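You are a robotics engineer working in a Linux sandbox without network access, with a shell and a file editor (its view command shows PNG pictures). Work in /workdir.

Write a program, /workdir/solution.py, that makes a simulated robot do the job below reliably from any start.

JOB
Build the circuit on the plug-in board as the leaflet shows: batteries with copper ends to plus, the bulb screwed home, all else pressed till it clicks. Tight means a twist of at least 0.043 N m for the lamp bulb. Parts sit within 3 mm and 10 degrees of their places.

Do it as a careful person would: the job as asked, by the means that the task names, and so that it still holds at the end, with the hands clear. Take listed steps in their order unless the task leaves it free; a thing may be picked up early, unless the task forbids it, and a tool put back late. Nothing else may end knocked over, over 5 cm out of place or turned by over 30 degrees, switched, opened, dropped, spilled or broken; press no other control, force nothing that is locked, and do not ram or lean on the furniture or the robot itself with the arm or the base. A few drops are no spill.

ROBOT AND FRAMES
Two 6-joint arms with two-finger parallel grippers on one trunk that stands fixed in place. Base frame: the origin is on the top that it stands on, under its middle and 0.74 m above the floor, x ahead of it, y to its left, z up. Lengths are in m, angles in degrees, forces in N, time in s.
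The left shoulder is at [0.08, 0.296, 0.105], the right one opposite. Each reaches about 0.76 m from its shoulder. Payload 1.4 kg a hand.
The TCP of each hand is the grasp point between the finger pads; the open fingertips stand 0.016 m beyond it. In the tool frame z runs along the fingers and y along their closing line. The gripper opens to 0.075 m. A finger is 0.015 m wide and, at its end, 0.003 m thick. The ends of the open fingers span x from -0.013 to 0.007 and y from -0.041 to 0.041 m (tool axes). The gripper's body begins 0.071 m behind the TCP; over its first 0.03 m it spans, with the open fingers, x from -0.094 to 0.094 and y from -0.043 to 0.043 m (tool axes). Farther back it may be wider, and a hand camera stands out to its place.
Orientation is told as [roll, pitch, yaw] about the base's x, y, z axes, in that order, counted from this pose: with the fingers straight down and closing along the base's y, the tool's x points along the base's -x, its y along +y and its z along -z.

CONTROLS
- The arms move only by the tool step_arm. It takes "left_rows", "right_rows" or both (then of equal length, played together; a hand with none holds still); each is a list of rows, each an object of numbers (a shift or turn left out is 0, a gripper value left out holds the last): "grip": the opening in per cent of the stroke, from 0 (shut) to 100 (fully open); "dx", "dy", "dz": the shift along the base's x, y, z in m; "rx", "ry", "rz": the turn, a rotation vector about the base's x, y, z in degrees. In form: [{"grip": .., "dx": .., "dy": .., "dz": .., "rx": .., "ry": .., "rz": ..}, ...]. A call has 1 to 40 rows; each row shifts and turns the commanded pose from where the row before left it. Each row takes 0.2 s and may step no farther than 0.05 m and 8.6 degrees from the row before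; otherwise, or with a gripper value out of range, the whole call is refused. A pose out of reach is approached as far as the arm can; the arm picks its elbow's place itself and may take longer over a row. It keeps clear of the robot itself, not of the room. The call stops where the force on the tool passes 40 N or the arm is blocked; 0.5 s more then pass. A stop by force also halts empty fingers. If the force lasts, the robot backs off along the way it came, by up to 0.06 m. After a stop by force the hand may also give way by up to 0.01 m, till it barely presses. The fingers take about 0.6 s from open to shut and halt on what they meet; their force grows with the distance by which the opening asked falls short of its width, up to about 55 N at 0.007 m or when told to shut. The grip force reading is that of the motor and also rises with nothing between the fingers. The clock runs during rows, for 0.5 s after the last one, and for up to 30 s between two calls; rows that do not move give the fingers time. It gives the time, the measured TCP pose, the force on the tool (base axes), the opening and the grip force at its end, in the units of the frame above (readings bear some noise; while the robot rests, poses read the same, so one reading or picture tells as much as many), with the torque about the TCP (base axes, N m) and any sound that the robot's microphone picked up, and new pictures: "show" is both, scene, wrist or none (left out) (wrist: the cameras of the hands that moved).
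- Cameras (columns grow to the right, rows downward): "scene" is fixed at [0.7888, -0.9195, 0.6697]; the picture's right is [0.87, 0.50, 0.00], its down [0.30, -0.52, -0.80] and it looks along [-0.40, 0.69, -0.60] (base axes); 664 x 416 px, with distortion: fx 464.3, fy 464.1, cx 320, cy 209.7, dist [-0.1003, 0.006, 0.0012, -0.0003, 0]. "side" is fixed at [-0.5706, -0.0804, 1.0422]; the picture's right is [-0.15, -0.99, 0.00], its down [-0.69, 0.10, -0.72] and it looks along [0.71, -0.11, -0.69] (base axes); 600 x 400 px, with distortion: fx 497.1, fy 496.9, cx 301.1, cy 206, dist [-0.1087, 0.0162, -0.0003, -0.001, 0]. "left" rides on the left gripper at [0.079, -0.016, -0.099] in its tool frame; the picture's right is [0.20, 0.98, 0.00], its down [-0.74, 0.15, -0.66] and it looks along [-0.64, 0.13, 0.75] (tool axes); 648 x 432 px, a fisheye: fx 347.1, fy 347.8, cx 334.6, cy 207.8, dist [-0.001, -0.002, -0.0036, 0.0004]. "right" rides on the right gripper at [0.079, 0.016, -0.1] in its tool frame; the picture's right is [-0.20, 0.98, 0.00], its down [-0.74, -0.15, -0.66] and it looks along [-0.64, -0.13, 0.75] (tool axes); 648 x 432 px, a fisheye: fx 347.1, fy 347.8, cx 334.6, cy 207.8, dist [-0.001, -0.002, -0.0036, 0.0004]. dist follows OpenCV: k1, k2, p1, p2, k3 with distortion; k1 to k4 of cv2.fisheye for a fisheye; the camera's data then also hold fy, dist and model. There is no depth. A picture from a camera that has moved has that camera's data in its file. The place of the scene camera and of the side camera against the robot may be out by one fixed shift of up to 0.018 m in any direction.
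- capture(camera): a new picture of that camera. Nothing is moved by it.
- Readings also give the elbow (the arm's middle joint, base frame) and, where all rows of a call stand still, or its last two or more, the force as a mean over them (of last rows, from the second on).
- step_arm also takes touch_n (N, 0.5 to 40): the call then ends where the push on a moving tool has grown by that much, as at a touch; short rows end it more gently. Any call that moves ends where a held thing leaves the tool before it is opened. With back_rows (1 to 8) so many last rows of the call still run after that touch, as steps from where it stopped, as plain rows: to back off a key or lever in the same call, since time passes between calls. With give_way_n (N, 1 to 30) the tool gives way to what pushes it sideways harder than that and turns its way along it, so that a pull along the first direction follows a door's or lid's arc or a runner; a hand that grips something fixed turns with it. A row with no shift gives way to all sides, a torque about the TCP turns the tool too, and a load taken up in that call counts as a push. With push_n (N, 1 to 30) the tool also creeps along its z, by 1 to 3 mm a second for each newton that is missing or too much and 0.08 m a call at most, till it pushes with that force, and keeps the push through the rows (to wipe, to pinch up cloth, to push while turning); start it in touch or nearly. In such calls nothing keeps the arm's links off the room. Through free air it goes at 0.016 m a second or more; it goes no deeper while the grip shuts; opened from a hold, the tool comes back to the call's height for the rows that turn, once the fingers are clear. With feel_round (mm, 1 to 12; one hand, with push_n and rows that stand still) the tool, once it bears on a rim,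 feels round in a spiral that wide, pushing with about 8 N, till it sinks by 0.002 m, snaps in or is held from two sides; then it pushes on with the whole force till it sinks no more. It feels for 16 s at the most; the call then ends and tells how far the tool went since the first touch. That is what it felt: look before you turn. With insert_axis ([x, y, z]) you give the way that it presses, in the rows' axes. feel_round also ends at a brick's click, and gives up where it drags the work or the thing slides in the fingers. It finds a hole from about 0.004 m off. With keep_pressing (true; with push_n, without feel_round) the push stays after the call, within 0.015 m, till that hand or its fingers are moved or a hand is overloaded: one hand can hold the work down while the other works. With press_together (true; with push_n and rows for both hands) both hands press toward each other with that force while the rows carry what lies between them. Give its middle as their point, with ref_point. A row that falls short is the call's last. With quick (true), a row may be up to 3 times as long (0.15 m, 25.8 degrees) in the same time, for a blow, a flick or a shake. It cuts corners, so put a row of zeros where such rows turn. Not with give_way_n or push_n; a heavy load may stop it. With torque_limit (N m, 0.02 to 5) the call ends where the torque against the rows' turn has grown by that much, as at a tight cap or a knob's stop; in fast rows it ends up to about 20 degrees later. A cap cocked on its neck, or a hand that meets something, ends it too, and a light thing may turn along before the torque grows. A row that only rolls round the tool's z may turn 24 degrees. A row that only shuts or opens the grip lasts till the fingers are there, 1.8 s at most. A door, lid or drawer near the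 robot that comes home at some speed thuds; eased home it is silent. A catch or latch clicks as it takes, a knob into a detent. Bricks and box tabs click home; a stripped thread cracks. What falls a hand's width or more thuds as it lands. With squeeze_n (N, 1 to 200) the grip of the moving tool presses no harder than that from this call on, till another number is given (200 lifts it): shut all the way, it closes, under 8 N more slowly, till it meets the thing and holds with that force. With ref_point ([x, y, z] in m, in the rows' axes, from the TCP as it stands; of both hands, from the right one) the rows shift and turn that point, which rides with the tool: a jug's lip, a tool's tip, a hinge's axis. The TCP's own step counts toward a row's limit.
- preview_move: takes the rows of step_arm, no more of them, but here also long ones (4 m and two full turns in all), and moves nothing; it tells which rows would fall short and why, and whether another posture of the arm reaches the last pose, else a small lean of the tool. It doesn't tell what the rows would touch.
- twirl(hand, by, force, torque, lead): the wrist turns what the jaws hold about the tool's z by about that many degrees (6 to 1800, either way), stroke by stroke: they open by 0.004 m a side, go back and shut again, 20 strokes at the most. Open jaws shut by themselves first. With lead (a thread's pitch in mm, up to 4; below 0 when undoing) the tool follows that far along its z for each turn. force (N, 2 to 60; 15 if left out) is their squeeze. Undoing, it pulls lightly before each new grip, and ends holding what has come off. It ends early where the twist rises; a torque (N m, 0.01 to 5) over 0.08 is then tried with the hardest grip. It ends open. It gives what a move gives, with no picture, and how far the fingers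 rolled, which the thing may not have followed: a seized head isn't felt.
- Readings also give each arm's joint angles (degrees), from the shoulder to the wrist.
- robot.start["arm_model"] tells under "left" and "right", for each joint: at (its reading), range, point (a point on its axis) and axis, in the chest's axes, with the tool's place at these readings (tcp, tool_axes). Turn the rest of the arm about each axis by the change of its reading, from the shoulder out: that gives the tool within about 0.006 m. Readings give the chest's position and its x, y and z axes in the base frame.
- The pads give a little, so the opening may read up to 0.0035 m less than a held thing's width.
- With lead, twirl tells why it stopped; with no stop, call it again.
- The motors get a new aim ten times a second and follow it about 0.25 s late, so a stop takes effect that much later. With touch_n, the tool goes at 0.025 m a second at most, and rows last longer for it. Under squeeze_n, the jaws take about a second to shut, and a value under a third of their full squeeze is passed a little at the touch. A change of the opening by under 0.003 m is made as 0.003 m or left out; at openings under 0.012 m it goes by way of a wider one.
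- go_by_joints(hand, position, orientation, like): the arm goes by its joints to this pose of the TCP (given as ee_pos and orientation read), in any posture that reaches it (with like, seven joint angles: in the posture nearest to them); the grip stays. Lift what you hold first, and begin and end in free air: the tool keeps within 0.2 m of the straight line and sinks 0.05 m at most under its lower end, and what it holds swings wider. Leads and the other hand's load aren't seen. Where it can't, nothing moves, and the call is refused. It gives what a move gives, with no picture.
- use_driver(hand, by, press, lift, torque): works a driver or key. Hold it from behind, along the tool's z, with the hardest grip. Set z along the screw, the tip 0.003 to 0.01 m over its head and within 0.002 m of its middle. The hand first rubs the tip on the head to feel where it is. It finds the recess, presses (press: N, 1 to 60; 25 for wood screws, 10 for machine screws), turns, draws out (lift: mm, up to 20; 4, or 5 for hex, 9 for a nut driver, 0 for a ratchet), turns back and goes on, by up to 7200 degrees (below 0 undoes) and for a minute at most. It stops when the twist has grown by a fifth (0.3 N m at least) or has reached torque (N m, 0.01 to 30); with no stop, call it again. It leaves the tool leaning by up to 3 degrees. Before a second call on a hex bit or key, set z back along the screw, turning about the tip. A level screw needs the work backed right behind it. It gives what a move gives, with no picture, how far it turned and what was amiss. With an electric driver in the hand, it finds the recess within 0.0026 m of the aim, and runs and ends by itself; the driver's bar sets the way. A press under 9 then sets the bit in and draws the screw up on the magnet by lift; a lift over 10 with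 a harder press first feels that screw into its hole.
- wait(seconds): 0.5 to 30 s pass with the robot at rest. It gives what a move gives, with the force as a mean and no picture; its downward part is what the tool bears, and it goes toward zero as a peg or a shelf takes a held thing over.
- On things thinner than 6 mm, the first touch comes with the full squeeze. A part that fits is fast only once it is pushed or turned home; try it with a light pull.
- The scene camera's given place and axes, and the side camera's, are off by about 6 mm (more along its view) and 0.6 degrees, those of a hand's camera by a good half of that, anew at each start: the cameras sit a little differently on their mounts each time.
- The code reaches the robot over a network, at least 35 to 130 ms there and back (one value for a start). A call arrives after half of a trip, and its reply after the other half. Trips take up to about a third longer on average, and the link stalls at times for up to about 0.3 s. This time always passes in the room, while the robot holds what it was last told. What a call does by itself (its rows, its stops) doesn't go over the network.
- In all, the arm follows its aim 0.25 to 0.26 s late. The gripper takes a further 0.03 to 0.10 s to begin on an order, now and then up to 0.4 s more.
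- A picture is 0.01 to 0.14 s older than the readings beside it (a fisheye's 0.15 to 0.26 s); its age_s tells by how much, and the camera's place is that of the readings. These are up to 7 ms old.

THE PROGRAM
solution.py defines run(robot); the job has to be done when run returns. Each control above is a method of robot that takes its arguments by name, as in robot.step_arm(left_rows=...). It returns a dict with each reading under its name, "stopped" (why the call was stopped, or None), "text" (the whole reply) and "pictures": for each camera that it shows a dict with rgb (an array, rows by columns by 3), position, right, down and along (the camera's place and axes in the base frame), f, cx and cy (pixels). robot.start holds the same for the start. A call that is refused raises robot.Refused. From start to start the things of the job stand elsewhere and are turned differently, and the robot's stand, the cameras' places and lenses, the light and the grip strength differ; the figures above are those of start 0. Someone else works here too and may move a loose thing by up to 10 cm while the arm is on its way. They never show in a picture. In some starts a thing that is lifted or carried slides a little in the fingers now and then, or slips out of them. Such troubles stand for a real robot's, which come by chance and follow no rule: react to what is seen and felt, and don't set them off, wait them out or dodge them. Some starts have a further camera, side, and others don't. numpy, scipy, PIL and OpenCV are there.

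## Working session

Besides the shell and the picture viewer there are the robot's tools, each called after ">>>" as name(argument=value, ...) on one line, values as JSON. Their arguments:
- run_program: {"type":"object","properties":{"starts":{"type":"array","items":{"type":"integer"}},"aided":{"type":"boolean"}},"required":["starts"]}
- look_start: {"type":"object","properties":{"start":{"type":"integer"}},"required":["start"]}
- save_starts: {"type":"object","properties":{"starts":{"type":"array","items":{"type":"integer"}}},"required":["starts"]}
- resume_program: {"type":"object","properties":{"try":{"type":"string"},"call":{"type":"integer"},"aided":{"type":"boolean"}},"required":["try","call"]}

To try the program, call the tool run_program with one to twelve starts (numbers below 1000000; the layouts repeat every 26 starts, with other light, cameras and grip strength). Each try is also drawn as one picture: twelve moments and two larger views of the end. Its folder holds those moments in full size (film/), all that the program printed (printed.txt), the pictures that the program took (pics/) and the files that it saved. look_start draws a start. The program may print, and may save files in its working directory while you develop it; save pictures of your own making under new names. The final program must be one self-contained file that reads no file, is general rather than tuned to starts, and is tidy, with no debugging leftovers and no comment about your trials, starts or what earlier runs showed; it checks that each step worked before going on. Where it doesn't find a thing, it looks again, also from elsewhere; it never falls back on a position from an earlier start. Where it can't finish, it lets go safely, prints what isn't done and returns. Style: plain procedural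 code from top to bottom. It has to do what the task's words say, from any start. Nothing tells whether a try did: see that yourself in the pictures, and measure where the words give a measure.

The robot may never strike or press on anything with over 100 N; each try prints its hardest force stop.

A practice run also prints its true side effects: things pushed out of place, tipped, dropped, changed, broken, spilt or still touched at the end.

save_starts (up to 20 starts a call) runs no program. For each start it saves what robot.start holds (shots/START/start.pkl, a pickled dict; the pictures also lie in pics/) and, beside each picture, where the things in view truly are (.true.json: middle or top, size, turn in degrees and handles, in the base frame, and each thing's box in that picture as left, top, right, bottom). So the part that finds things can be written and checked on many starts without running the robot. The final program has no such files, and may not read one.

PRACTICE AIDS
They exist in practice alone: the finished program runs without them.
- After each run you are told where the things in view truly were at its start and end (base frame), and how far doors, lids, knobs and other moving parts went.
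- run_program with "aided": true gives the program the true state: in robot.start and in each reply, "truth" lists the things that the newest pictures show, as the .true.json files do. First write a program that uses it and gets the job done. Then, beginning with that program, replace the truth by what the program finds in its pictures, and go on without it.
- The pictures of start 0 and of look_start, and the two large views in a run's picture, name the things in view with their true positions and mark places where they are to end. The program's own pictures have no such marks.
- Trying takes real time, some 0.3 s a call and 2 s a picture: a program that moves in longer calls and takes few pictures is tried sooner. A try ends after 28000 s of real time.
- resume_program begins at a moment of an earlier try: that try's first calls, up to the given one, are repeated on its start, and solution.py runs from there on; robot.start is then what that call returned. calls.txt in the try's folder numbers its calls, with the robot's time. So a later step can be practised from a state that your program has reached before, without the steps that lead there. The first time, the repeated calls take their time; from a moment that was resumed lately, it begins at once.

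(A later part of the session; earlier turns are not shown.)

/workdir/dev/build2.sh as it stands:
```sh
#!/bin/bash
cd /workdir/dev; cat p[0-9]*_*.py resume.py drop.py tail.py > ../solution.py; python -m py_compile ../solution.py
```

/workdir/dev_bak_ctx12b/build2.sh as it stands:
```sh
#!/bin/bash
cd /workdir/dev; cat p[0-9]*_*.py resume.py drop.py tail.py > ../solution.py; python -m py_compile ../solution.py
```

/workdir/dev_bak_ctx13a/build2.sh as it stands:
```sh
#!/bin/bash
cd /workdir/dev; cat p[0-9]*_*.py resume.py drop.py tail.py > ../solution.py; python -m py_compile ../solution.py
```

```bash
cd /workdir/dev && cat p8_handling.py
```

```text
# ---------------------------------------------------------------- taking a part and setting it down

FIRM, SLIPPED = spread(0.7, 1, 0.7, 0.1, 0.15, 0.1), spread(5, 1.5, 5, 0.3, 12, 0.3)
BALL_FIRM, BALL_SLIPPED = spread(1, 1, 1, 3, 3, 3), spread(2.5, 1, 2.5, 6, 12, 6)
LYING, SEATED = spread(4, 4, 2, 3, 3, 6), spread(0.5, 0.5, 2.5, 0.5, 0.5, 1)
RIM = {"battery": 0.013, "bulb": 0.010, "propeller": 0.009, **dict.fromkeys(BLOCKS, 0.012)}  # first touch over the seat
SQUEEZE = {"bulb": 15}
HOVER = np.array([0, 0, 0.018])
# A part that doesn't enter is aimed aside by these steps in turn; before one of them its hold is checked warily.
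OFFSETS = np.array([(0, 0), (0, 0), (1.3, 0), (-1.3, 0), (0, 0), (0, 1.2), (0, -1.2), (2.5, 0), (-2.5, 0),
                    (1.3, 1.2), (-1.3, 1.2), (1.3, -1.2), (-1.3, -1.2), (3.7, 0), (-3.7, 0)]) / 1000
WARY_OFFSET = 4


def keep_in_sight(job, view, thing):
    """Follows the board or a holder; a move that is more than a correction calls for a new plan."""
    before = thing.pose
    if not follow(job, view, thing):
        thing.sure = False
        raise Trouble(f"the {thing.kind} isn't where it was")
    distance, angle = apart(before, thing.pose)
    if distance > 0.02 or angle > 8:
        thing.sure = False
        raise Trouble(f"the {thing.kind} has moved")


def absent(job, view, part, found):
    """Tells whether a picture leaves no doubt that a part isn't where it is thought to be."""
    bare = see_through(view, [(place(part), SHAPES[part.kind])], scene(job, [part]))
    return bare > 0.6 and found.colour < 0.55 or found.count > 40 and found.share < 0.2 and found.colour < 0.12


def watch(job, arm, part):
    """Corrects the pose of a part that the hand is about to take, or has just let go of.

    Of a part in its seat only the height is corrected, so that the next grip sets it straight.
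    """
    view = look(job, arm)
    if part.base is not None:
        keep_in_sight(job, view, root(part))
    doubt = SEATED if part.seated else LYING if part.base is None else CLOSE
    found = refit_part(job, view, part, shift(*place(part)[:3, 3]), doubt)
    if absent(job, view, part, found):
        raise lose(job, part, "isn't where it was")
    if doubt is not CLOSE and found.share > 0.38:
        rise = found.pose[2, 3] - place(part)[2, 3]
        put(part, shift(z=rise) @ place(part) if part.seated else found.pose, part.base)
    return found


def take(job, arm, part, grip):
    """Closes the fingers on a part."""
    def spot():
        return place(part) @ grip.tool

    open_to(job, arm, grip.opening)
    part.failed.append(spot())
    travel(job, arm, short_of(arm, spot(), grip.way, 1.4))
    part.failed.pop()
    fits = [watch(job, arm, part)]
    move(job, arm, short_of(arm, spot(), grip.way, 0.7))
    fits.append(watch(job, arm, part))
    if part.seated and all(found.share < 0.35 and found.colour < 0.6 for found in fits):
        raise lose(job, part, "doesn't lie in its seat")
    q = posture(arm, spot(), -2.0)
    if q is None or rooms(obstacles(job, arm, [part]), arm, q, grip.opening)[1] < min(grip.berth, BERTH) - 0.008:
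        raise Trouble(f"the {part.kind} needs another grip")
    move(job, arm, short_of(arm, spot(), grip.way, 0.35), q)
    if apart(spot(), arm.pose)[0] > 0.0025:
        slide(job, arm, spot())
    if apart(spot(), arm.pose)[0] < 0.01:
        play(job, arm, [{"grip": 0}, {}], squeeze_n=SQUEEZE.get(part.kind, 200))
    if not -0.004 < arm.gap - grip.width < 0.0004:
        part.failed.append(spot())
        empty, root(part).sure = arm.gap < 0.006, False
        let_go(job, arm, grip.opening, grip.way)
        if empty or part.base is None:
            raise lose(job, part, "has been missed")
        raise Trouble(f"the {part.kind} couldn't be gripped")
    miss = to_vector(inverse(spot()) @ arm.pose) * (1, 0, 1, 0, 1, 0)
    part.pose, part.base, part.grip = inverse(grip.tool @ from_vector(miss)), arm, grip
    part.askew, part.misses = False, 0
    arm.aim = arm.q


def back_off(arm, way, shares):
    """The postures within reach that lie so many times the way back from where the tool is."""
    postures = [posture(arm, shift(*(way * share)) @ arm.pose, -2.0) for share in shares]
    return [q for q in postures if q is not None]


def let_go(job, arm, opening, way):
    """Opens the fingers and draws them back."""
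    for part in held(job, arm):
        put(part, place(part), None)
    open_to(job, arm, opening)
    arm.aim = arm.q
    move(job, arm, *back_off(arm, way, (0.4, 0.8, 1.2)) or [arm.q - (0, 4, 0, 0, 0, 0)])


def leave_in_seat(job, arm, part, seat):
    height = 0 if part.home else height_over(job, seat, place(part))
    poses = likenesses(part.kind, shift(z=height) @ seat)
    part.pose, part.base = min(poses, key=lambda pose: apart(job.board.pose @ pose, place(part))[1]), job.board
    let_go(job, arm, part.grip.opening, part.grip.way)


def lift(job, arm):
    postures = back_off(arm, np.array([0, 0, 0.012]), (1, 2, 3))
    last = postures[-1] if postures else arm.q
    move(job, arm, *postures, last - (0, 3 - len(postures), 0, 0, 0, 0))


def see_in_hand(job, arm, view, part, wary):
    """The pose of the held part; one that has slid in the fingers calls for a new plan."""
    def support(found):
        slid = carry(inverse(pad) @ found.pose @ inverse(known), (0, 0, PAD))
        return found.share ** 2 * found.count * (abs(slid[1]) < 0.003)

    pad, known = arm.pose @ shift(z=PAD), part.pose
    little, much = (BALL_FIRM, BALL_SLIPPED) if part.kind == "bulb" else (FIRM, SLIPPED)
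    firm = slipped = refit_part(job, view, part, pad, little)
    for angle, span in product((0, -15, 15, -30, 30, -45, 45), (0, 30)) if firm.share < 0.45 or wary else ():
        part.pose = shift(z=PAD) @ turn("y", angle) @ shift(z=-PAD) @ known
        slipped = max(slipped, refit_part(job, view, part, pad, much, span), key=support)
    part.pose = known
    if slipped.share > 0.45 and support(slipped) > (1.4 if wary else 2) * support(firm) + 5:
        put(part, slipped.pose, arm)
        part.askew, part.misses = part.kind == "battery", 0
        raise Trouble(f"the {part.kind} has slid in the fingers")
    if firm.count > 25 and firm.share < 0.25 and firm.colour < 0.5:
        part.askew = True
        raise Trouble(f"the {part.kind} isn't held as it should be")
    return firm.pose


def height_over(job, seat, pose):
    return (inverse(job.board.pose) @ pose)[2, 3] - seat[2, 3]


def insert(job, arm, part, goal):
    """Brings the held part over a pose on the board and lowers it till it has entered."""
    rim, in_hand, aside = RIM[part.kind], part.pose, (0, 0)

    def entry():
        return shift(*aside) @ job.board.pose @ shift(z=rim) @ goal @ inverse(in_hand)

    def sight(wary=False):
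        view = look(job, arm)
        keep_in_sight(job, view, job.board)
        return view, see_in_hand(job, arm, view, part, wary)

    travel(job, arm, short_of(arm, entry(), HOVER, 1.4))
    in_hand = inverse(arm.pose) @ sight()[1]
    while part.misses < len(OFFSETS):
        aside = turn("z", heading(arm.pose))[:2, :2] @ OFFSETS[part.misses]
        move(job, arm, short_of(arm, entry(), HOVER, 0.6))
        in_hand = inverse(arm.pose) @ sight(part.misses == WARY_OFFSET)[1]
        for share in (0.35, 0.15):
            move(job, arm, short_of(arm, entry(), HOVER, share))
        job.sounds = ""
        move(job, arm, short_of(arm, entry(), HOVER, 0), posture(arm, shift(z=-0.009) @ entry(), -2.0), pace=0.004,
             touching=True)
        if height_over(job, goal, arm.pose @ in_hand) < rim - 0.003:
            part.pose, part.seated, part.presses = in_hand, True, 0
            return
        part.misses += 1
        view, seen = sight()
        line = seen[:3, 3] - view.pose[:3, 3]
        if line[2] < -0.4 * np.linalg.norm(line):
            seen = shift(*(line * np.clip((rim - height_over(job, goal, seen)) / line[2], -0.04, 0.04))) @ seen
        put(part, seen, arm)
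        in_hand = part.pose
        move(job, arm, short_of(arm, entry(), HOVER, 1.2))
    part.askew = True
    raise Trouble(f"the {part.kind} doesn't enter its seat")


# ---------------------------------------------------------------- pressing and screwing home

STIFFNESS = np.array([80, 80, 80, 10, 10, 10])  # of the joints, in N m per rad
NOTCH = 7  # degrees between the postures of a stroke


def straining(arm, q, force):
    """How far past a posture the joints have to be aimed to press straight down with this force."""
    heights = np.array([carry(tool_pose(arm.hand, q + step), (0, 0, PAD))[2] for step in np.radians(1) * np.eye(7, 6)])
    return np.degrees(force * (heights[6] - heights[:6]) / np.radians(np.radians(1)) / STIFFNESS)


def press_home(job, arm, part, seat):
    """Presses the held part down ever harder till it clicks; tells whether it did."""
    home = posture(arm, shift(z=-height_over(job, seat, place(part))) @ arm.pose, -2.0)
    for force in (14, 22, 29, 35):
        if "snap" in job.sounds or home is None:
            break
        if not move(job, arm, home + straining(arm, home, force), pace=0.02, touching=True):
            break
    slide(job, arm, shift(z=0.001) @ true_tool(arm.hand, arm.q if home is None else home, arm.errors), pace=0.03)
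    put(part, shift(z=max(0.0, -height_over(job, seat, place(part)))) @ place(part), arm)
    return "snap" in job.sounds


def comes_out(job, arm):
    """Pulls lightly at the held part; tells whether it leaves the board, and else lowers it again."""
    start = arm.pose
    slide(job, arm, shift(z=0.014) @ start)
    board = refit(look(job, arm), job.board.pose, group(job, job.board), ROUGH).pose
    if (inverse(board) @ arm.pose - inverse(job.board.pose) @ start)[2, 3] > 0.008:
        return True
    slide(job, arm, start, pace=0.004)
    return False


def stroke(job, arm, bulb, tool, sink=0.0):
    """Postures that turn the tool clockwise round the seated bulb as far as it can go."""
    walls, postures = obstacles(job, arm, [bulb]), []
    axis = job.board.pose @ shift(*carry(inverse(job.board.pose) @ place(bulb), (0, 0, 0.025)))
    for angle in range(0, 240, NOTCH):
        q = posture(arm, axis @ turn("z", -angle) @ shift(z=-sink * (1 + angle / 800)) @ inverse(axis) @ tool, 0.0)
        if q is None:
            break
        if angle and (abs(q - postures[-1]).max() > 15 or clearance(walls, arm, q, bulb.grip.opening) < 0.002):
            break
        postures.append(q)
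    return postures


def turning_grip(job, arm, bulb):
    """The upright grip on the seated bulb from which the longest stroke can be made."""
    walls, plans = obstacles(job, arm, [bulb]), []
    for grip in grips("bulb"):
        tool = place(bulb) @ grip.tool
        if slant(tool) < 3 and (taking := approach(walls, arm, tool, grip.opening, 0.012)):
            grip.way, grip.berth, grip.cost = taking.way, taking.berth, -len(stroke(job, arm, bulb, tool))
            plans.append(grip)
    if not plans:
        raise Trouble("the bulb can't be gripped from above")
    return min(plans, key=lambda grip: grip.cost)


def twist(job, arm, bulb, leg):
    """Makes a stroke, so many notches at a time; gives the angle and whether the pads began to wander on the glass."""
    postures, middle = stroke(job, arm, bulb, arm.pose, 0.003), (0, 0, 0.025)
    start = carry(place(bulb), middle)
    for done in range(0, len(postures), leg):
        move(job, arm, *postures[done:done + leg], touching=True)
        if abs((carry(place(bulb), middle) - start) @ level(arm.pose)[:3, 0]) > 0.004:
            return NOTCH * done, True
    return NOTCH * len(postures), False


def screw_home(job, arm, bulb, seat):
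    """Screws the held bulb in, stroke by stroke, till it sinks no more or the pads slip; tells whether it did."""
    record, turned, slips = [], 0, 0
    for _ in range(16):
        height = height_over(job, seat, place(bulb))
        low = bool(record) and height < 0.002
        stays = any(turned - angle > 350 and before - height < 0.0007 for angle, before in record[1:])
        record.append((turned, height))
        angle, slipped = twist(job, arm, bulb, 2 if height < 0.0022 else 12)
        turned, slips = turned + angle, slips + (slipped and height < 0.001)
        if low and (stays or slips >= 2):
            return True
        leave_in_seat(job, arm, bulb, seat)
        take(job, arm, bulb, turning_grip(job, arm, bulb))
    return False
```

```bash
cd /workdir/dev && echo "041_start484/cp_step2.pkl 4" > resume.txt && echo "{2:['mid'],4:['lift']}" > drop.txt && ./build2.sh && ls ../ && ls ../tries 2>/dev/null | tail -5; cat nn.sh
```

```text
__pycache__
dev
dev_bak_ctx10a
dev_bak_ctx11a
dev_bak_ctx12a
dev_bak_ctx12b
dev_bak_ctx13a
dev_bak_ctx7
dev_bak_ctx8a
dev_bak_ctx9a
pics
runs
shots
solution.py
start0
v
#!/bin/bash
# nn.sh run [from pattern]
cd /workdir/runs/$1* ; sed -n "/${2:-.}/,\$p" notes.txt | sed "s/the force on the tool changed by as much as was asked; the commanded pose now lies on the row's line, as far along as the tool got/TOUCH/g; s/  */ /g; s/\[ /[/g" | cut -c1-${3:-190}
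```

>>> resume_program(try="041_start484", call=72)

```text
start 484: the program ran to its end; ended at 517 s after 170 calls; force stops 0; side effects: none; picture: runs/044_start484/film.png
truly, at the start (base frame, m): circuit board middle [0.34, 0.288, 0.02], turned -147.0 degrees; battery middle [0.099, -0.032, 0.023], turned -153.0 degrees; battery middle [0.119, -0.071, 0.023], turned -153.0 degrees; switch block middle [0.111, 0.131, 0.035], turned -145.0 degrees; link block middle [0.496, 0.441, 0.03], turned -148.0 degrees; lamp block middle [0.176, 0.177, 0.036], turned -145.0 degrees; motor block middle [0.579, 0.44, 0.048], turned -148.0 degrees; link block middle [0.222, 0.111, 0.03], turned -145.0 degrees; link block middle [0.157, 0.065, 0.03], turned -145.0 degrees; buzzer block middle [0.543, 0.365, 0.035], turned -148.0 degrees; lamp bulb middle [0.62, 0.608, 0.03], turned -140.0 degrees; toy propeller middle [0.651, 0.563, 0.023], turned -140.0 degrees; small block holder middle [0.549, 0.421, 0.013], turned -148.0 degrees; battery holder middle [0.108, -0.051, 0.011], turned -153.0 degrees; leaflet middle [0.488, 0.01, 0.133], turned -135.0 degrees; large block holder middle [0.166, 0.121, 0.013], turned -145.0 degrees
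truly, at the end (base frame, m): circuit board middle [0.339, 0.287, 0.02], turned -148.0 degrees; battery middle [0.439, 0.269, 0.033], turned -147.0 degrees; battery middle [0.387, 0.235, 0.033], turned -148.0 degrees; switch block middle [0.116, 0.128, 0.037], turned 81.0 degrees; link block middle [0.496, 0.441, 0.03], turned -148.0 degrees; lamp block middle [0.176, 0.177, 0.036], turned -145.0 degrees; motor block middle [0.579, 0.44, 0.048], turned -148.0 degrees; link block middle [0.222, 0.111, 0.03], turned -145.0 degrees; link block middle [0.157, 0.065, 0.03], turned -145.0 degrees; buzzer block middle [0.543, 0.365, 0.035], turned -148.0 degrees; lamp bulb middle [0.62, 0.608, 0.03], turned -140.0 degrees; toy propeller middle [0.651, 0.563, 0.023], turned -140.0 degrees; large block holder middle [0.166, 0.121, 0.013], turned -145.0 degrees; battery holder middle [0.108, -0.052, 0.011], turned -153.0 degrees; leaflet middle [0.488, 0.01, 0.133], turned -135.0 degrees
the switch slipped out; trying again
the switch has been missed; trying again
the switch has been missed; trying again
the switch has been missed; trying again
the switch has been missed; trying again

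         ~~~~^^^^^^^^^^^^^^^
  File "solution.py", line 2008, in run
    install(job, arm, kind, shift(x / 1000, y / 1000, (BOARD_TOP + z) / 1000))
    ~~~~~~~^^^^^^^^^^^^^^^^^^^^^^^^^^^^^^^^^^^^^^^^^^^^^^^^^^^^^^^^^^^^^^^^^^^
  File "<string>", line 6, in w
  File "solution.py", line 1936, in install
    if part := advance(job, arm, kind, seat):
               ~~~~~~~^^^^^^^^^^^^^^^^^^^^^^
  File "<string>", line 6, in w
  File "solution.py", line 1899, in advance
    part = held(job, arm)[0] if held(job, arm) else fetch(job, arm, kind, seat)
                                                    ~~~~~^^^^^^^^^^^^^^^^^^^^^^
  File "solution.py", line 1891, in fetch
    take(job, arm, part, grip)
    ~~~~^^^^^^^^^^^^^^^^^^^^^^
  File "<string>", line 6, in w
  File "solution.py", line 1427, in take
    raise lose(job, part, "has been missed")
<run_path>.Trouble: the switch has been missed

calls 171 pics 49 real 545 cpu 187
```

```bash
cd /workdir/dev && ./nn.sh 044 . 170 | grep -v "stops so far" | head -150
```

```text
0 t128 checkpoint step2
2 t132 follow large holder [-0.47 0.04 0.6 0.2 0.02 0.11] 0.78 699 0.86 z 0.99
2 t132 learn large holder [166.55 117.83 0.99] -145.1 share 0.78 699 col 0.86 [-0. 0.43 -0.07 0.02 -0.76 2.03]
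5 t137 follow large holder [0.3 -0.12 0.57 -0.39 -0.18 -0.04] 0.78 646 0.86 z 1.36
5 t137 refit_part switch [-0.55 -0.29 -0.8 -0.1 0.13 -1.18] 0.78 170 0.67
7 t138 follow large holder [-1.02 -0.21 0.02 -0.21 -0. 0.29] 0.69 720 0.78 z 1.37
7 t138 refit_part switch [-2.01 -1.54 -3.37 -0.22 0.24 -0.38] 0.81 173 0.43
9 t141 take switch gap 21.2 miss [-0.84 0. 0.73 0. -0.08 0. ]
11 t144 DROP mid [111.11 128.19 133.05]
13 t147 insert Trouble: the switch slipped out
13 t147 advance Trouble: the switch slipped out
15 t149 patches switch wrist 5 [-2. 86. 0.] [28. 109. 0.] [69. 101. 0.] [209. 222. 0.]
17 t152 patches switch wrist 6 [-5. 84. 0.] [23. 110. 0.] [116. 24. 0.] [103. 50. 0.]
19 t160 refit_part switch [0.28 0.11 1.3 -0.95 -2.78 1.77] 0.48 126 0.79
19 t160 refit_part switch [-0.18 0.11 1.33 -1.23 -2.02 1.22] 0.53 126 0.78
19 t160 refit_part switch [0.92 0.48 1.36 -0.34 -3.19 1.55] 0.52 126 0.78
19 t160 refit_part switch [1.03 0.53 1.37 -0.46 -3.13 1.41] 0.53 127 0.78
19 t160 refit_part switch [1.03 0.42 1.28 -0.43 -3.07 1.18] 0.5 127 0.78
19 t160 refit_part switch [1.09 0.57 1.3 -0.25 -3.05 1.15] 0.52 127 0.78
21 t162 refit_part switch [0.59 0.15 0.8 -1.26 -1.68 1.07] 0.66 127 0.67
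21 t162 refit_part switch [0.23 0.04 0.77 -1.21 -1.27 0.66] 0.67 127 0.67
21 t162 refit_part switch [0.91 0.66 1.19 -0.25 -1.85 0.91] 0.63 126 0.66
21 t162 refit_part switch [0.99 0.72 1.23 -0.17 -1.84 0.85] 0.62 126 0.66
21 t162 refit_part switch [0.96 0.71 1.21 -0.16 -1.78 0.72] 0.63 126 0.66
21 t162 refit_part switch [0.97 0.81 1.32 -0.07 -1.81 0.51] 0.64 126 0.66
21 t162 identify switch True [1.67 78.4 12.84] tilt 90.09 None
24 t194 refit_part switch [1.79 1.08 0.85 -2.46 -0.6 1.33] 0.7 155 0.4
26 t196 refit_part switch [-0.82 0.04 -0.36 0.67 0.5 -1.17] 0.77 189 0.29
28 t199 take switch gap 49.1 miss [-2.42 -0. 0.97 -0. -0.47 -0. ]
35 t212 set_down switch [127.1 123.71 38.07]
35 t212 advance False
37 t214 patches switch wrist 3 [120. 123. 28.] [144. 206. 0.] [607. 67. 0.]
39 t216 patches switch wrist 3 [121. 119. 28.] [67. 108. 0.] [629. 45. 0.]
39 t216 refit_part switch [2.75 2.05 -0.27 -0.01 0.01 -0.43] 0.11 117 0.17
41 t223 refit_part switch [0.38 -0.44 -0.56 -0.91 -1.98 0.94] 0.7 124 0.54
41 t223 refit_part switch [0.42 0.61 -0.01 -1.33 -1.97 0.18] 0.7 134 0.52
41 t223 refit_part switch [-0.38 -0.34 -0.34 0.23 -0.49 1.12] 0.69 121 0.54
41 t223 refit_part switch [-0.18 -0.21 -0.31 -0.28 -0.63 0.88] 0.69 121 0.54
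41 t223 refit_part switch [0.05 0.58 0.46 -0.78 -2.17 0.27] 0.68 134 0.53
41 t223 refit_part switch [1.4 1.36 -1.76 -0.81 3.6 -0.64] 0.67 138 0.52
41 t223 refit_part switch [2.28 3.48 -1.49 -5.05 7.84 -0.65] 0.54 131 0.53
41 t223 identify switch True [129.27 122.88 37.59] tilt 89.55 None
44 t230 refit_part switch [0.09 0.35 1.19 0.37 -0.29 -0.95] 0.41 165 0.78
45 t230 ! play<move<w<take {'left hand out of reach, approached as far as the arm can': "row 3 (row 3: the arm would meet the robot's body; short by 0.004 m and 0.0 degre
46 t231 refit_part switch [2.1 0.56 -0.09 -0.59 -2.72 1.94] 0.53 180 0.9
47 t231 ! play<move<w<take {'left hand out of reach, approached as far as the arm can': "row 1 (row 1: the arm would meet the robot's body; short by 0.01 m and 2.0 degree
48 t232 ! play<move<w<slide {'left hand out of reach, approached as far as the arm can': "row 1 (row 1: the arm would meet the robot's body; short by 0.011 m and 1.0 degr
50 t236 take Trouble: the switch has been missed
50 t236 advance Trouble: the switch has been missed
52 t241 patches switch wrist 3 [120. 123. 28.] [97. 179. 0.] [607. 65. 0.]
54 t242 patches switch wrist 4 [121. 119. 28.] [109. 186. 0.] [78. 165. 0.] [626. 45. 0.]
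54 t242 refit_part switch [2.82 2.44 -0.35 -0.01 0.01 -0.47] 0.09 117 0.17
56 t249 refit_part switch [0.03 0.27 -0.17 -1.79 -2.29 1.11] 0.74 137 0.51
56 t249 refit_part switch [-0.24 0.23 -0.17 -1.64 -1.32 0.87] 0.75 135 0.51
56 t249 refit_part switch [-0.55 0.08 0.18 -0.18 -1.37 1.08] 0.67 127 0.53
56 t249 refit_part switch [-0.35 0.38 -0.07 -1.37 -0.97 0.74] 0.73 135 0.51
56 t249 identify switch True [128.86 122.64 37.46] tilt 90.04 None
59 t256 refit_part switch [0.89 0.72 1.69 1.26 -0.51 -0.93] 0.51 170 0.74
60 t256 ! play<move<w<take {'left hand out of reach, approached as far as the arm can': "row 3 (row 3: the arm would meet the robot's body; short by 0.005 m and 0.0 degre
61 t257 refit_part switch [0.79 0.6 0.16 1.52 0.79 1.5 ] 0.38 196 0.78
62 t257 ! play<move<w<take {'left hand out of reach, approached as far as the arm can': "row 1 (row 1: the arm would meet the robot's body; short by 0.011 m and 0.0 degre
63 t258 ! play<move<w<slide {'left hand out of reach, approached as far as the arm can': "row 1 (row 1: the arm would meet the robot's body; short by 0.009 m and 0.0 degr
65 t262 take Trouble: the switch has been missed
65 t262 advance Trouble: the switch has been missed
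67 t266 patches switch wrist 5 [120. 123. 28.] [82. 165. 0.] [201. 224. 0.] [192. 249. 0.]
69 t267 patches switch wrist 4 [121. 119. 28.] [92. 175. 0.] [191. 226. -0.] [624. 45. 0.]
69 t267 refit_part switch [1.89 3.26 -0.72 -0.01 0.01 -0.26] 0.12 117 0.16
71 t274 refit_part switch [0.79 -0.02 -0.9 -0.87 -0.8 1.12] 0.75 135 0.49
71 t274 refit_part switch [0.81 -0.22 -1.12 -1.15 -0.58 0.95] 0.76 133 0.49
71 t274 refit_part switch [-0.06 -0.3 -0.54 0.48 -0.19 1.24] 0.78 120 0.51
71 t274 refit_part switch [0.05 -0.24 -0.5 0.79 -0.21 1.12] 0.77 123 0.51
71 t274 refit_part switch [0.05 -0.33 -0.64 0.53 -0.27 1.12] 0.76 122 0.51
71 t274 refit_part switch [1.14 0.86 -0.82 -0.15 0.9 0.94] 0.68 136 0.48
71 t274 refit_part switch [2.69 4.04 -1.21 -3.55 6.29 0.89] 0.6 126 0.55
71 t274 refit_part switch [3.82 2.57 -1.06 -1.44 0.61 1.36] 0.73 139 0.55
71 t274 identify switch True [131.78 127.29 40.62] tilt 91.44 None
74 t281 refit_part switch [-2.14 -3.67 -0.63 0.53 1.21 -0.82] 0.63 170 0.75
76 t283 refit_part switch [1.44 0.34 -0.71 -1.55 -3.21 -0.39] 0.52 192 0.88
77 t283 ! play<move<w<take {'left hand out of reach, approached as far as the arm can': "row 1 (row 1: the arm would meet the robot's body; short by 0.006 m and 1.0 degre
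78 t284 ! play<move<w<slide {'left hand out of reach, approached as far as the arm can': "row 1 (row 1: the arm would meet the robot's body; short by 0.011 m and 1.0 degr
80 t288 take Trouble: the switch has been missed
80 t288 advance Trouble: the switch has been missed
82 t293 patches switch wrist 3 [120. 123. 28.] [87. 170. 0.] [608. 64. 0.]
84 t294 patches switch wrist 3 [121. 118. 28.] [312. -170. 0.] [629. 43. 0.]
84 t294 refit_part switch [2.37 2.18 -0.31 -0.01 0.01 -0.4 ] 0.11 116 0.16
86 t302 refit_part switch [0.26 0.78 -0.18 -1.27 -2.52 1.04] 0.76 136 0.55
86 t302 refit_part switch [0.45 0.79 -0.32 -1.45 -2.7 0.69] 0.76 136 0.54
86 t302 refit_part switch [-0.75 0.15 -0.25 1.59 -0.18 1.6 ] 0.8 123 0.58
86 t302 refit_part switch [-0.74 0.01 -0.45 1.52 -0.02 1.42] 0.77 125 0.58
86 t302 refit_part switch [-0.6 0.27 -0.22 1.19 -0.36 1.37] 0.81 126 0.58
86 t302 refit_part switch [2.19 5.21 -1.5 -4.88 8.23 0.19] 0.63 138 0.58
86 t302 refit_part switch [-2.69 2.32 -0.73 0.29 0.63 -0.76] 0.14 111 0.64
86 t302 identify switch True [128.44 121.31 36.71] tilt 89.25 None
89 t309 refit_part switch [2.8 1.37 1.31 0.13 2.41 -0.52] 0.67 149 0.72
91 t310 refit_part switch [-1.11 1.27 1.52 1.17 0.44 0.82] 0.53 188 0.7
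92 t310 ! play<move<w<take {'left hand out of reach, approached as far as the arm can': "row 1 (row 1: the arm would meet the robot's body; short by 0.009 m and 1.0 degre
93 t311 ! play<move<w<slide {'left hand out of reach, approached as far as the arm can': "row 1 (row 1: the arm would meet the robot's body; short by 0.009 m and 1.0 degr
95 t315 take Trouble: the switch has been missed
95 t315 advance Trouble: the switch has been missed
97 t321 patches switch wrist 2 [120. 123. 28.] [608. 66. 0.]
99 t322 patches switch wrist 2 [121. 118. 28.] [624. 46. 0.]
99 t322 refit_part switch [2.08 2.69 -0.48 -0.01 0.01 -0.35] 0.09 118 0.16
101 t327 refit_part switch [0.68 0.68 -0.77 -0.23 -1.05 0.48] 0.7 134 0.49
101 t327 refit_part switch [0.04 0.74 -0.39 1.38 -0.38 0.35] 0.65 124 0.49
101 t327 refit_part switch [-0.18 0.63 -0.38 1.22 -0.4 0.02] 0.66 122 0.49
101 t327 refit_part switch [0.3 0.7 -0.61 0.6 -0.28 0.25] 0.69 127 0.49
101 t327 refit_part switch [2.56 3.96 -2.2 -6.05 6.62 -1.87] 0.52 128 0.54
101 t327 identify switch True [129.29 123.1 37.19] tilt 89.28 None
104 t362 refit_part switch [-1.72 0.27 0.72 0.44 3.62 -0.34] 0.58 175 0.72
106 t363 refit_part switch [0. 0.48 0.09 -0.44 0.49 0.33] 0.63 194 0.45
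108 t366 take switch gap 49.3 miss [0.69 0. 0.91 -0. 0.21 0. ]
115 t376 set_down switch [127.74 125.55 40.49]
115 t376 advance False
117 t378 patches switch wrist 7 [121. 124. 28.] [114. 186. 0.] [89. 170. 0.] [142. 204. 0.]
119 t380 patches switch wrist 3 [122. 120. 28.] [72. 155. 0.] [630. 44. 0.]
119 t380 refit_part switch [-0.53 0.77 -0.35 -0.01 0. 0.14] 0.03 115 0.21
121 t387 refit_part switch [-0.09 0.02 -0.49 1.17 -3.41 3.39] 0.72 131 0.71
121 t387 refit_part switch [-0.09 0. -0.5 1.1 -3.33 3.24] 0.72 131 0.71
121 t387 refit_part switch [-0.72 0.56 0.03 1.32 -2.93 3.29] 0.72 131 0.71
121 t387 refit_part switch [-0.67 0.5 -0.02 1.3 -2.87 3.2 ] 0.72 131 0.71
121 t387 refit_part switch [-0.63 0.46 -0.07 1.21 -2.85 3.11] 0.72 131 0.71
121 t387 refit_part switch [0.74 -0.89 -1.64 0.27 0.58 0.65] 0.68 130 0.69
121 t387 refit_part switch [-0.15 0.91 -1.26 -4.54 4.72 -0.27] 0.72 130 0.7
121 t387 identify switch True [130.65 125.38 39.23] tilt 93.94 None
124 t422 refit_part switch [-2.6 0.35 -0.43 -1.02 5.26 -0.49] 0.59 177 0.64
126 t423 refit_part switch [0.31 0.46 -1.48 -0.47 3.64 -0.26] 0.66 190 0.56
128 t426 take switch gap 49.0 miss [0.01 0. 0.17 -0. 0.18 -0. ]
135 t436 set_down switch [125.57 125.65 38.85]
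135 t436 advance False
137 t438 patches switch wrist 7 [118. 125. 28.] [98. 176. 0.] [78. 163. 0.] [116. 187. 0.]
139 t440 patches switch wrist 2 [119. 120. 28.] [630. 43. 0.]
139 t440 refit_part switch [2.62 1.74 -0.21 0. -0. -0.45] 0.1 115 0.21
141 t445 refit_part switch [0.33 0.23 -0.47 -0.32 -0.84 1.74] 0.75 131 0.68
141 t445 refit_part switch [0.41 0.14 -0.6 -0.36 -0.61 1.6 ] 0.76 131 0.68
141 t445 refit_part switch [-0.54 0.98 -0.13 1.56 0.95 2.46] 0.73 125 0.68
141 t445 refit_part switch [-0.57 1.04 -0.1 1.63 0.95 2.49] 0.73 124 0.68
141 t445 refit_part switch [-0.37 0.79 -0.29 1.22 0.68 2.17] 0.73 129 0.68
141 t445 refit_part switch [0.67 0.06 -2.17 -0.36 6.08 0.89] 0.71 130 0.67
141 t445 refit_part switch [0.72 -0.06 -2.03 -0.17 4.95 0.95] 0.71 130 0.67
141 t445 identify switch True [127.72 124.61 37.86] tilt 90.89 None
144 t480 refit_part switch [-1.99 1.22 -0.22 0.7 4.14 -0.95] 0.63 177 0.67
146 t481 refit_part switch [0.16 0.18 -0.67 -0.09 2.5 0.05] 0.64 192 0.45
148 t484 take switch gap 49.3 miss [-1.26 0. 0.85 0. -0.22 -0. ]
155 t494 set_down switch [124.71 124.68 39.26]
155 t494 advance False
157 t496 patches switch wrist 4 [116. 124. 28.] [86. 168. 0.] [207. 222. 0.] [611. 62. -0.]
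159 t498 patches switch wrist 6 [117. 120. 28.] [71. 156. 0.] [130. 200. 0.] [117. 32. 0.]
159 t498 refit_part switch [-0.04 1.08 -0.33 -0.01 0.01 0.08] 0.09 115 0.2
161 t505 refit_part switch [0.6 0.3 -0.37 -0.69 -1.33 1.89] 0.74 131 0.7
161 t505 refit_part switch [0.84 0.05 -0.41 -1.84 -1.59 1.19] 0.73 131 0.7
```

```bash
cd /workdir/dev && cat p2_shapes.py
```

```text
# ---------------------------------------------------------------- the shapes of things (sizes in mm)

COLOURS = {"table": (130, 104, 86), "wood": (158, 126, 86), "white": (236, 237, 240), "black": (48, 48, 48),
           "brass": (195, 165, 105), "gold": (150, 115, 25), "steel": (145, 145, 148), "glass": (205, 200, 190),
           "red": (150, 46, 44), "yellow": (172, 146, 29), "green": (45, 95, 38), "blue": (35, 63, 122),
           "teal": (46, 124, 130), "copper": (197, 122, 55), "orange": (208, 114, 42), "hand": (52, 50, 50),
           "paper": (205, 205, 203)}


def solid(points, colour, printed=False, gloss=0.0):
    """A convex solid round these points.

    A printed one is seen but is in nobody's way.  Faces seen at a cosine under gloss mirror what lies behind them.
    """
    points = np.array(points, float) / 1000
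    hull = ConvexHull(points)
    ends, sides = [], []
    for face, neighbours in enumerate(hull.neighbors):
        for corner, other in enumerate(neighbours):
            if other > face and hull.equations[face, :3] @ hull.equations[other, :3] < 0.9999:
                ends.append(points[np.delete(hull.simplices[face], corner)])
                sides.append(hull.equations[[face, other], :3])
    middle = (points.min(0) + points.max(0)) / 2
    planes = hull.equations[np.unique(hull.equations.round(6) + 0.0, axis=0, return_index=True)[1]]
    return SimpleNamespace(planes=planes, ends=np.array(ends), sides=np.array(sides), colour=colour, printed=printed,
                           gloss=gloss, corners=points[hull.vertices], middle=middle,
                           width=np.median(np.ptp(points, axis=0)),
                           radius=np.linalg.norm(points - middle, axis=1).max())


def box(length, width, low, high, colour, x=0, y=0, printed=False):
    return solid([(x + a * length / 2, y + b * width / 2, z) for a in (-1, 1) for b in (-1, 1) for z in (low, high)],
                 colour, printed)


def lathe(profile, colour, x=0, y=0, lying=False, printed=False):
    """A round solid from (diameter, height) pairs, about z or, lying, about x."""
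    angles = np.radians(np.arange(0, 360, 18))
    points = np.array([(x + d / 2 * np.cos(a), y + d / 2 * np.sin(a), z) for d, z in profile for a in angles])
    return solid(points[:, [2, 0, 1]] if lying else points, colour, printed)


def rod(diameter, low, high, colour, **where):
    return lathe([(diameter, low), (diameter, high)], colour, **where)


BOARD_TOP, HOLDER_TOP, TRAY_TOP, BODY = 22, 26, 12, 19.5
SOCKETS = [(68, 69), (48, 23), (-48, 23), (48, -23), (-48, -23), (48, -69), (-48, -69)]
CLIPS = [(-74, 69), (-12, 69)]


def board_shape():
    """The plate with its printed wires, its sockets, and the clips for the batteries."""
    top = BOARD_TOP
    shape = [box(240, 190, top - 15, top, "white"), box(236, 186, 0, top - 15, "black")]
    wires = [(2, 140, x, 0) for x in (-108, 108)] + [(30, 2, 35, 69), (22, 2, 97, 69)]
    wires += [(length, 2, x, y) for y in (23, -23, -69) for length, x in ((42, -87), (60, 0), (42, 87))]
    shape += [box(length, width, top, top + 0.02, "black", x, y, True) for length, width, x, y in wires]
    for x, y in SOCKETS:
        for end in (-15, 15):
            shape.append(rod(9.6, top, top + 0.04, "brass", x=x + end, y=y, printed=True))
            shape.append(rod(3.4, top, top + 0.06, "black", x=x + end, y=y, printed=True))
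    for x, y in CLIPS:
        shape += [box(a, b, top, top + 0.02, "red", x + 20, y - 18, True) for a, b in ((10, 1.6), (1.6, 10))]
        shape.append(box(10, 1.6, top, top + 0.02, "black", x - 20, y - 18, True))
        for end in (-1, 1):
            shape.append(box(5, 21, top, top + 4.4, "black", x + 18 * end, y))
            shape += [box(5, 3, top, top + 11, "black", x + 18 * end, y + side) for side in (-9, 9)]
            shape.append(box(2, 10, top, top + 17.5, "steel", x + 26.5 * end, y))
    return shape


def block_shape(colour, *on_top):
    corners = np.array([(a, b, c) for a in (-1, 1) for b in (-1, 1) for c in (-1, 1)])
    bevelled = [corners * ((25, 11, BODY / 2) - 1.8 * (1 - face)) + (0, 0, BODY / 2) for face in np.eye(3)]
    return [solid(np.vstack(bevelled), colour, gloss=0.2), *on_top, *(rod(4, -12, 0, "brass", x=x) for x in (-15, 15))]


def propeller_shape():
    rim = [(4, 2.2), (14.3, 6.2), (20.8, 8.6), (26.4, 6.5), (28.2, 3.2)]
    blade = [(x, side * y, z + 0.3 * side * y) for x, y in rim for side in (-1, 1) for z in (4.5, 5.5)]
    return [rod(14.6, 0, 21.8, "orange")] + [solid(carry(turn("z", a), blade), "orange") for a in (0, 120, 240)]


def bulb_shape():
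    glass = [(9.3, 12), (18, 20), (20.4, 25.3), (19.8, 29), (17.2, 32), (12.4, 34.6), (4, 36)]
    return [lathe(glass, "glass"), lathe([(4, 0.5), (9.7, 3), (9.7, 12)], "steel")]


SHAPES = {
    "board": board_shape(),
    "leaflet": [solid([(x, y, z) for x in (-210, 210) for y, z in ((-96, 0), (90, 265), (-92, 0), (94, 263))],
                      "paper")],
    "large holder": [box(144, 144, 0, HOLDER_TOP, "wood")],
    "small holder": [box(144, 144, 0, HOLDER_TOP, "wood")],
    "battery holder": [box(70, 90, 0, TRAY_TOP, "wood")] + [box(5, 22, TRAY_TOP, 21, "wood", x, y)
                                                            for x in (-16, 16) for y in (-22, 22)],
    "bulb holder": [box(70, 110, 0, TRAY_TOP, "wood"), rod(22, TRAY_TOP, 21, "wood", y=-36)],
    "switch": block_shape("red", rod(16.4, BODY, 22.5, "steel"), rod(11.2, BODY, 28.4, "black")),
    "lamp": block_shape("yellow", rod(16.6, BODY, 30.5, "gold")),
    "motor": block_shape("blue", rod(19.6, BODY, 43, "steel"), rod(3.2, 43, 56, "steel")),
    "buzzer": block_shape("green", rod(19.6, BODY, 28.2, "black"), rod(3.8, 28.2, 28.5, "steel", printed=True)),
    "link": block_shape("black", box(35.6, 4.2, BODY, BODY + 0.4, "gold", printed=True)),
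    "battery": [rod(13.8, -24.3, 11, "teal", lying=True), rod(13.8, 11, 24.3, "copper", lying=True)],
    "bulb": bulb_shape(),
    "propeller": propeller_shape(),
}

# The things that stand on the table, with the parts that the kit keeps in them.
SEATS = {
    "board": [],
    "leaflet": [],
    "large holder": [("lamp", -40, -40, 26), ("switch", 40, -40, 26), ("link", -40, 40, 26), ("link", 40, 40, 26)],
    "small holder": [("motor", -35, 0, 26), ("link", 35, -45, 26), ("buzzer", 35, 45, 26)],
    "battery holder": [("battery", -1, -21, 23), ("battery", -1, 23, 23)],
    "bulb holder": [("bulb", 0, -36, 12), ("propeller", 0, 18, 12)],
}

FINGER = [[(x, y, z) for z, near, far, thick in levels for x in (near, far) for y in (0, thick)]
          for levels in ([(15.5, 6, -4, 2), (-10, 7, -21, 7)],
                         [(-10, 7, -21, 7), (-51, 7, -47, 25), (-68, 7, -47, 25)])]
FINGERS = {side: [solid(np.array(part) * (1, side, 1), "hand") for part in FINGER] for side in (-1, 1)}
PALM = [box(66, 130, -110, -62, "hand", x=-25)]


def hand_shapes(tool, gap):
    """The gripper as a list of (pose, shape)."""
    return [(tool @ shift(y=side * gap / 2), FINGERS[side]) for side in (-1, 1)] + [(tool, PALM)]
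```

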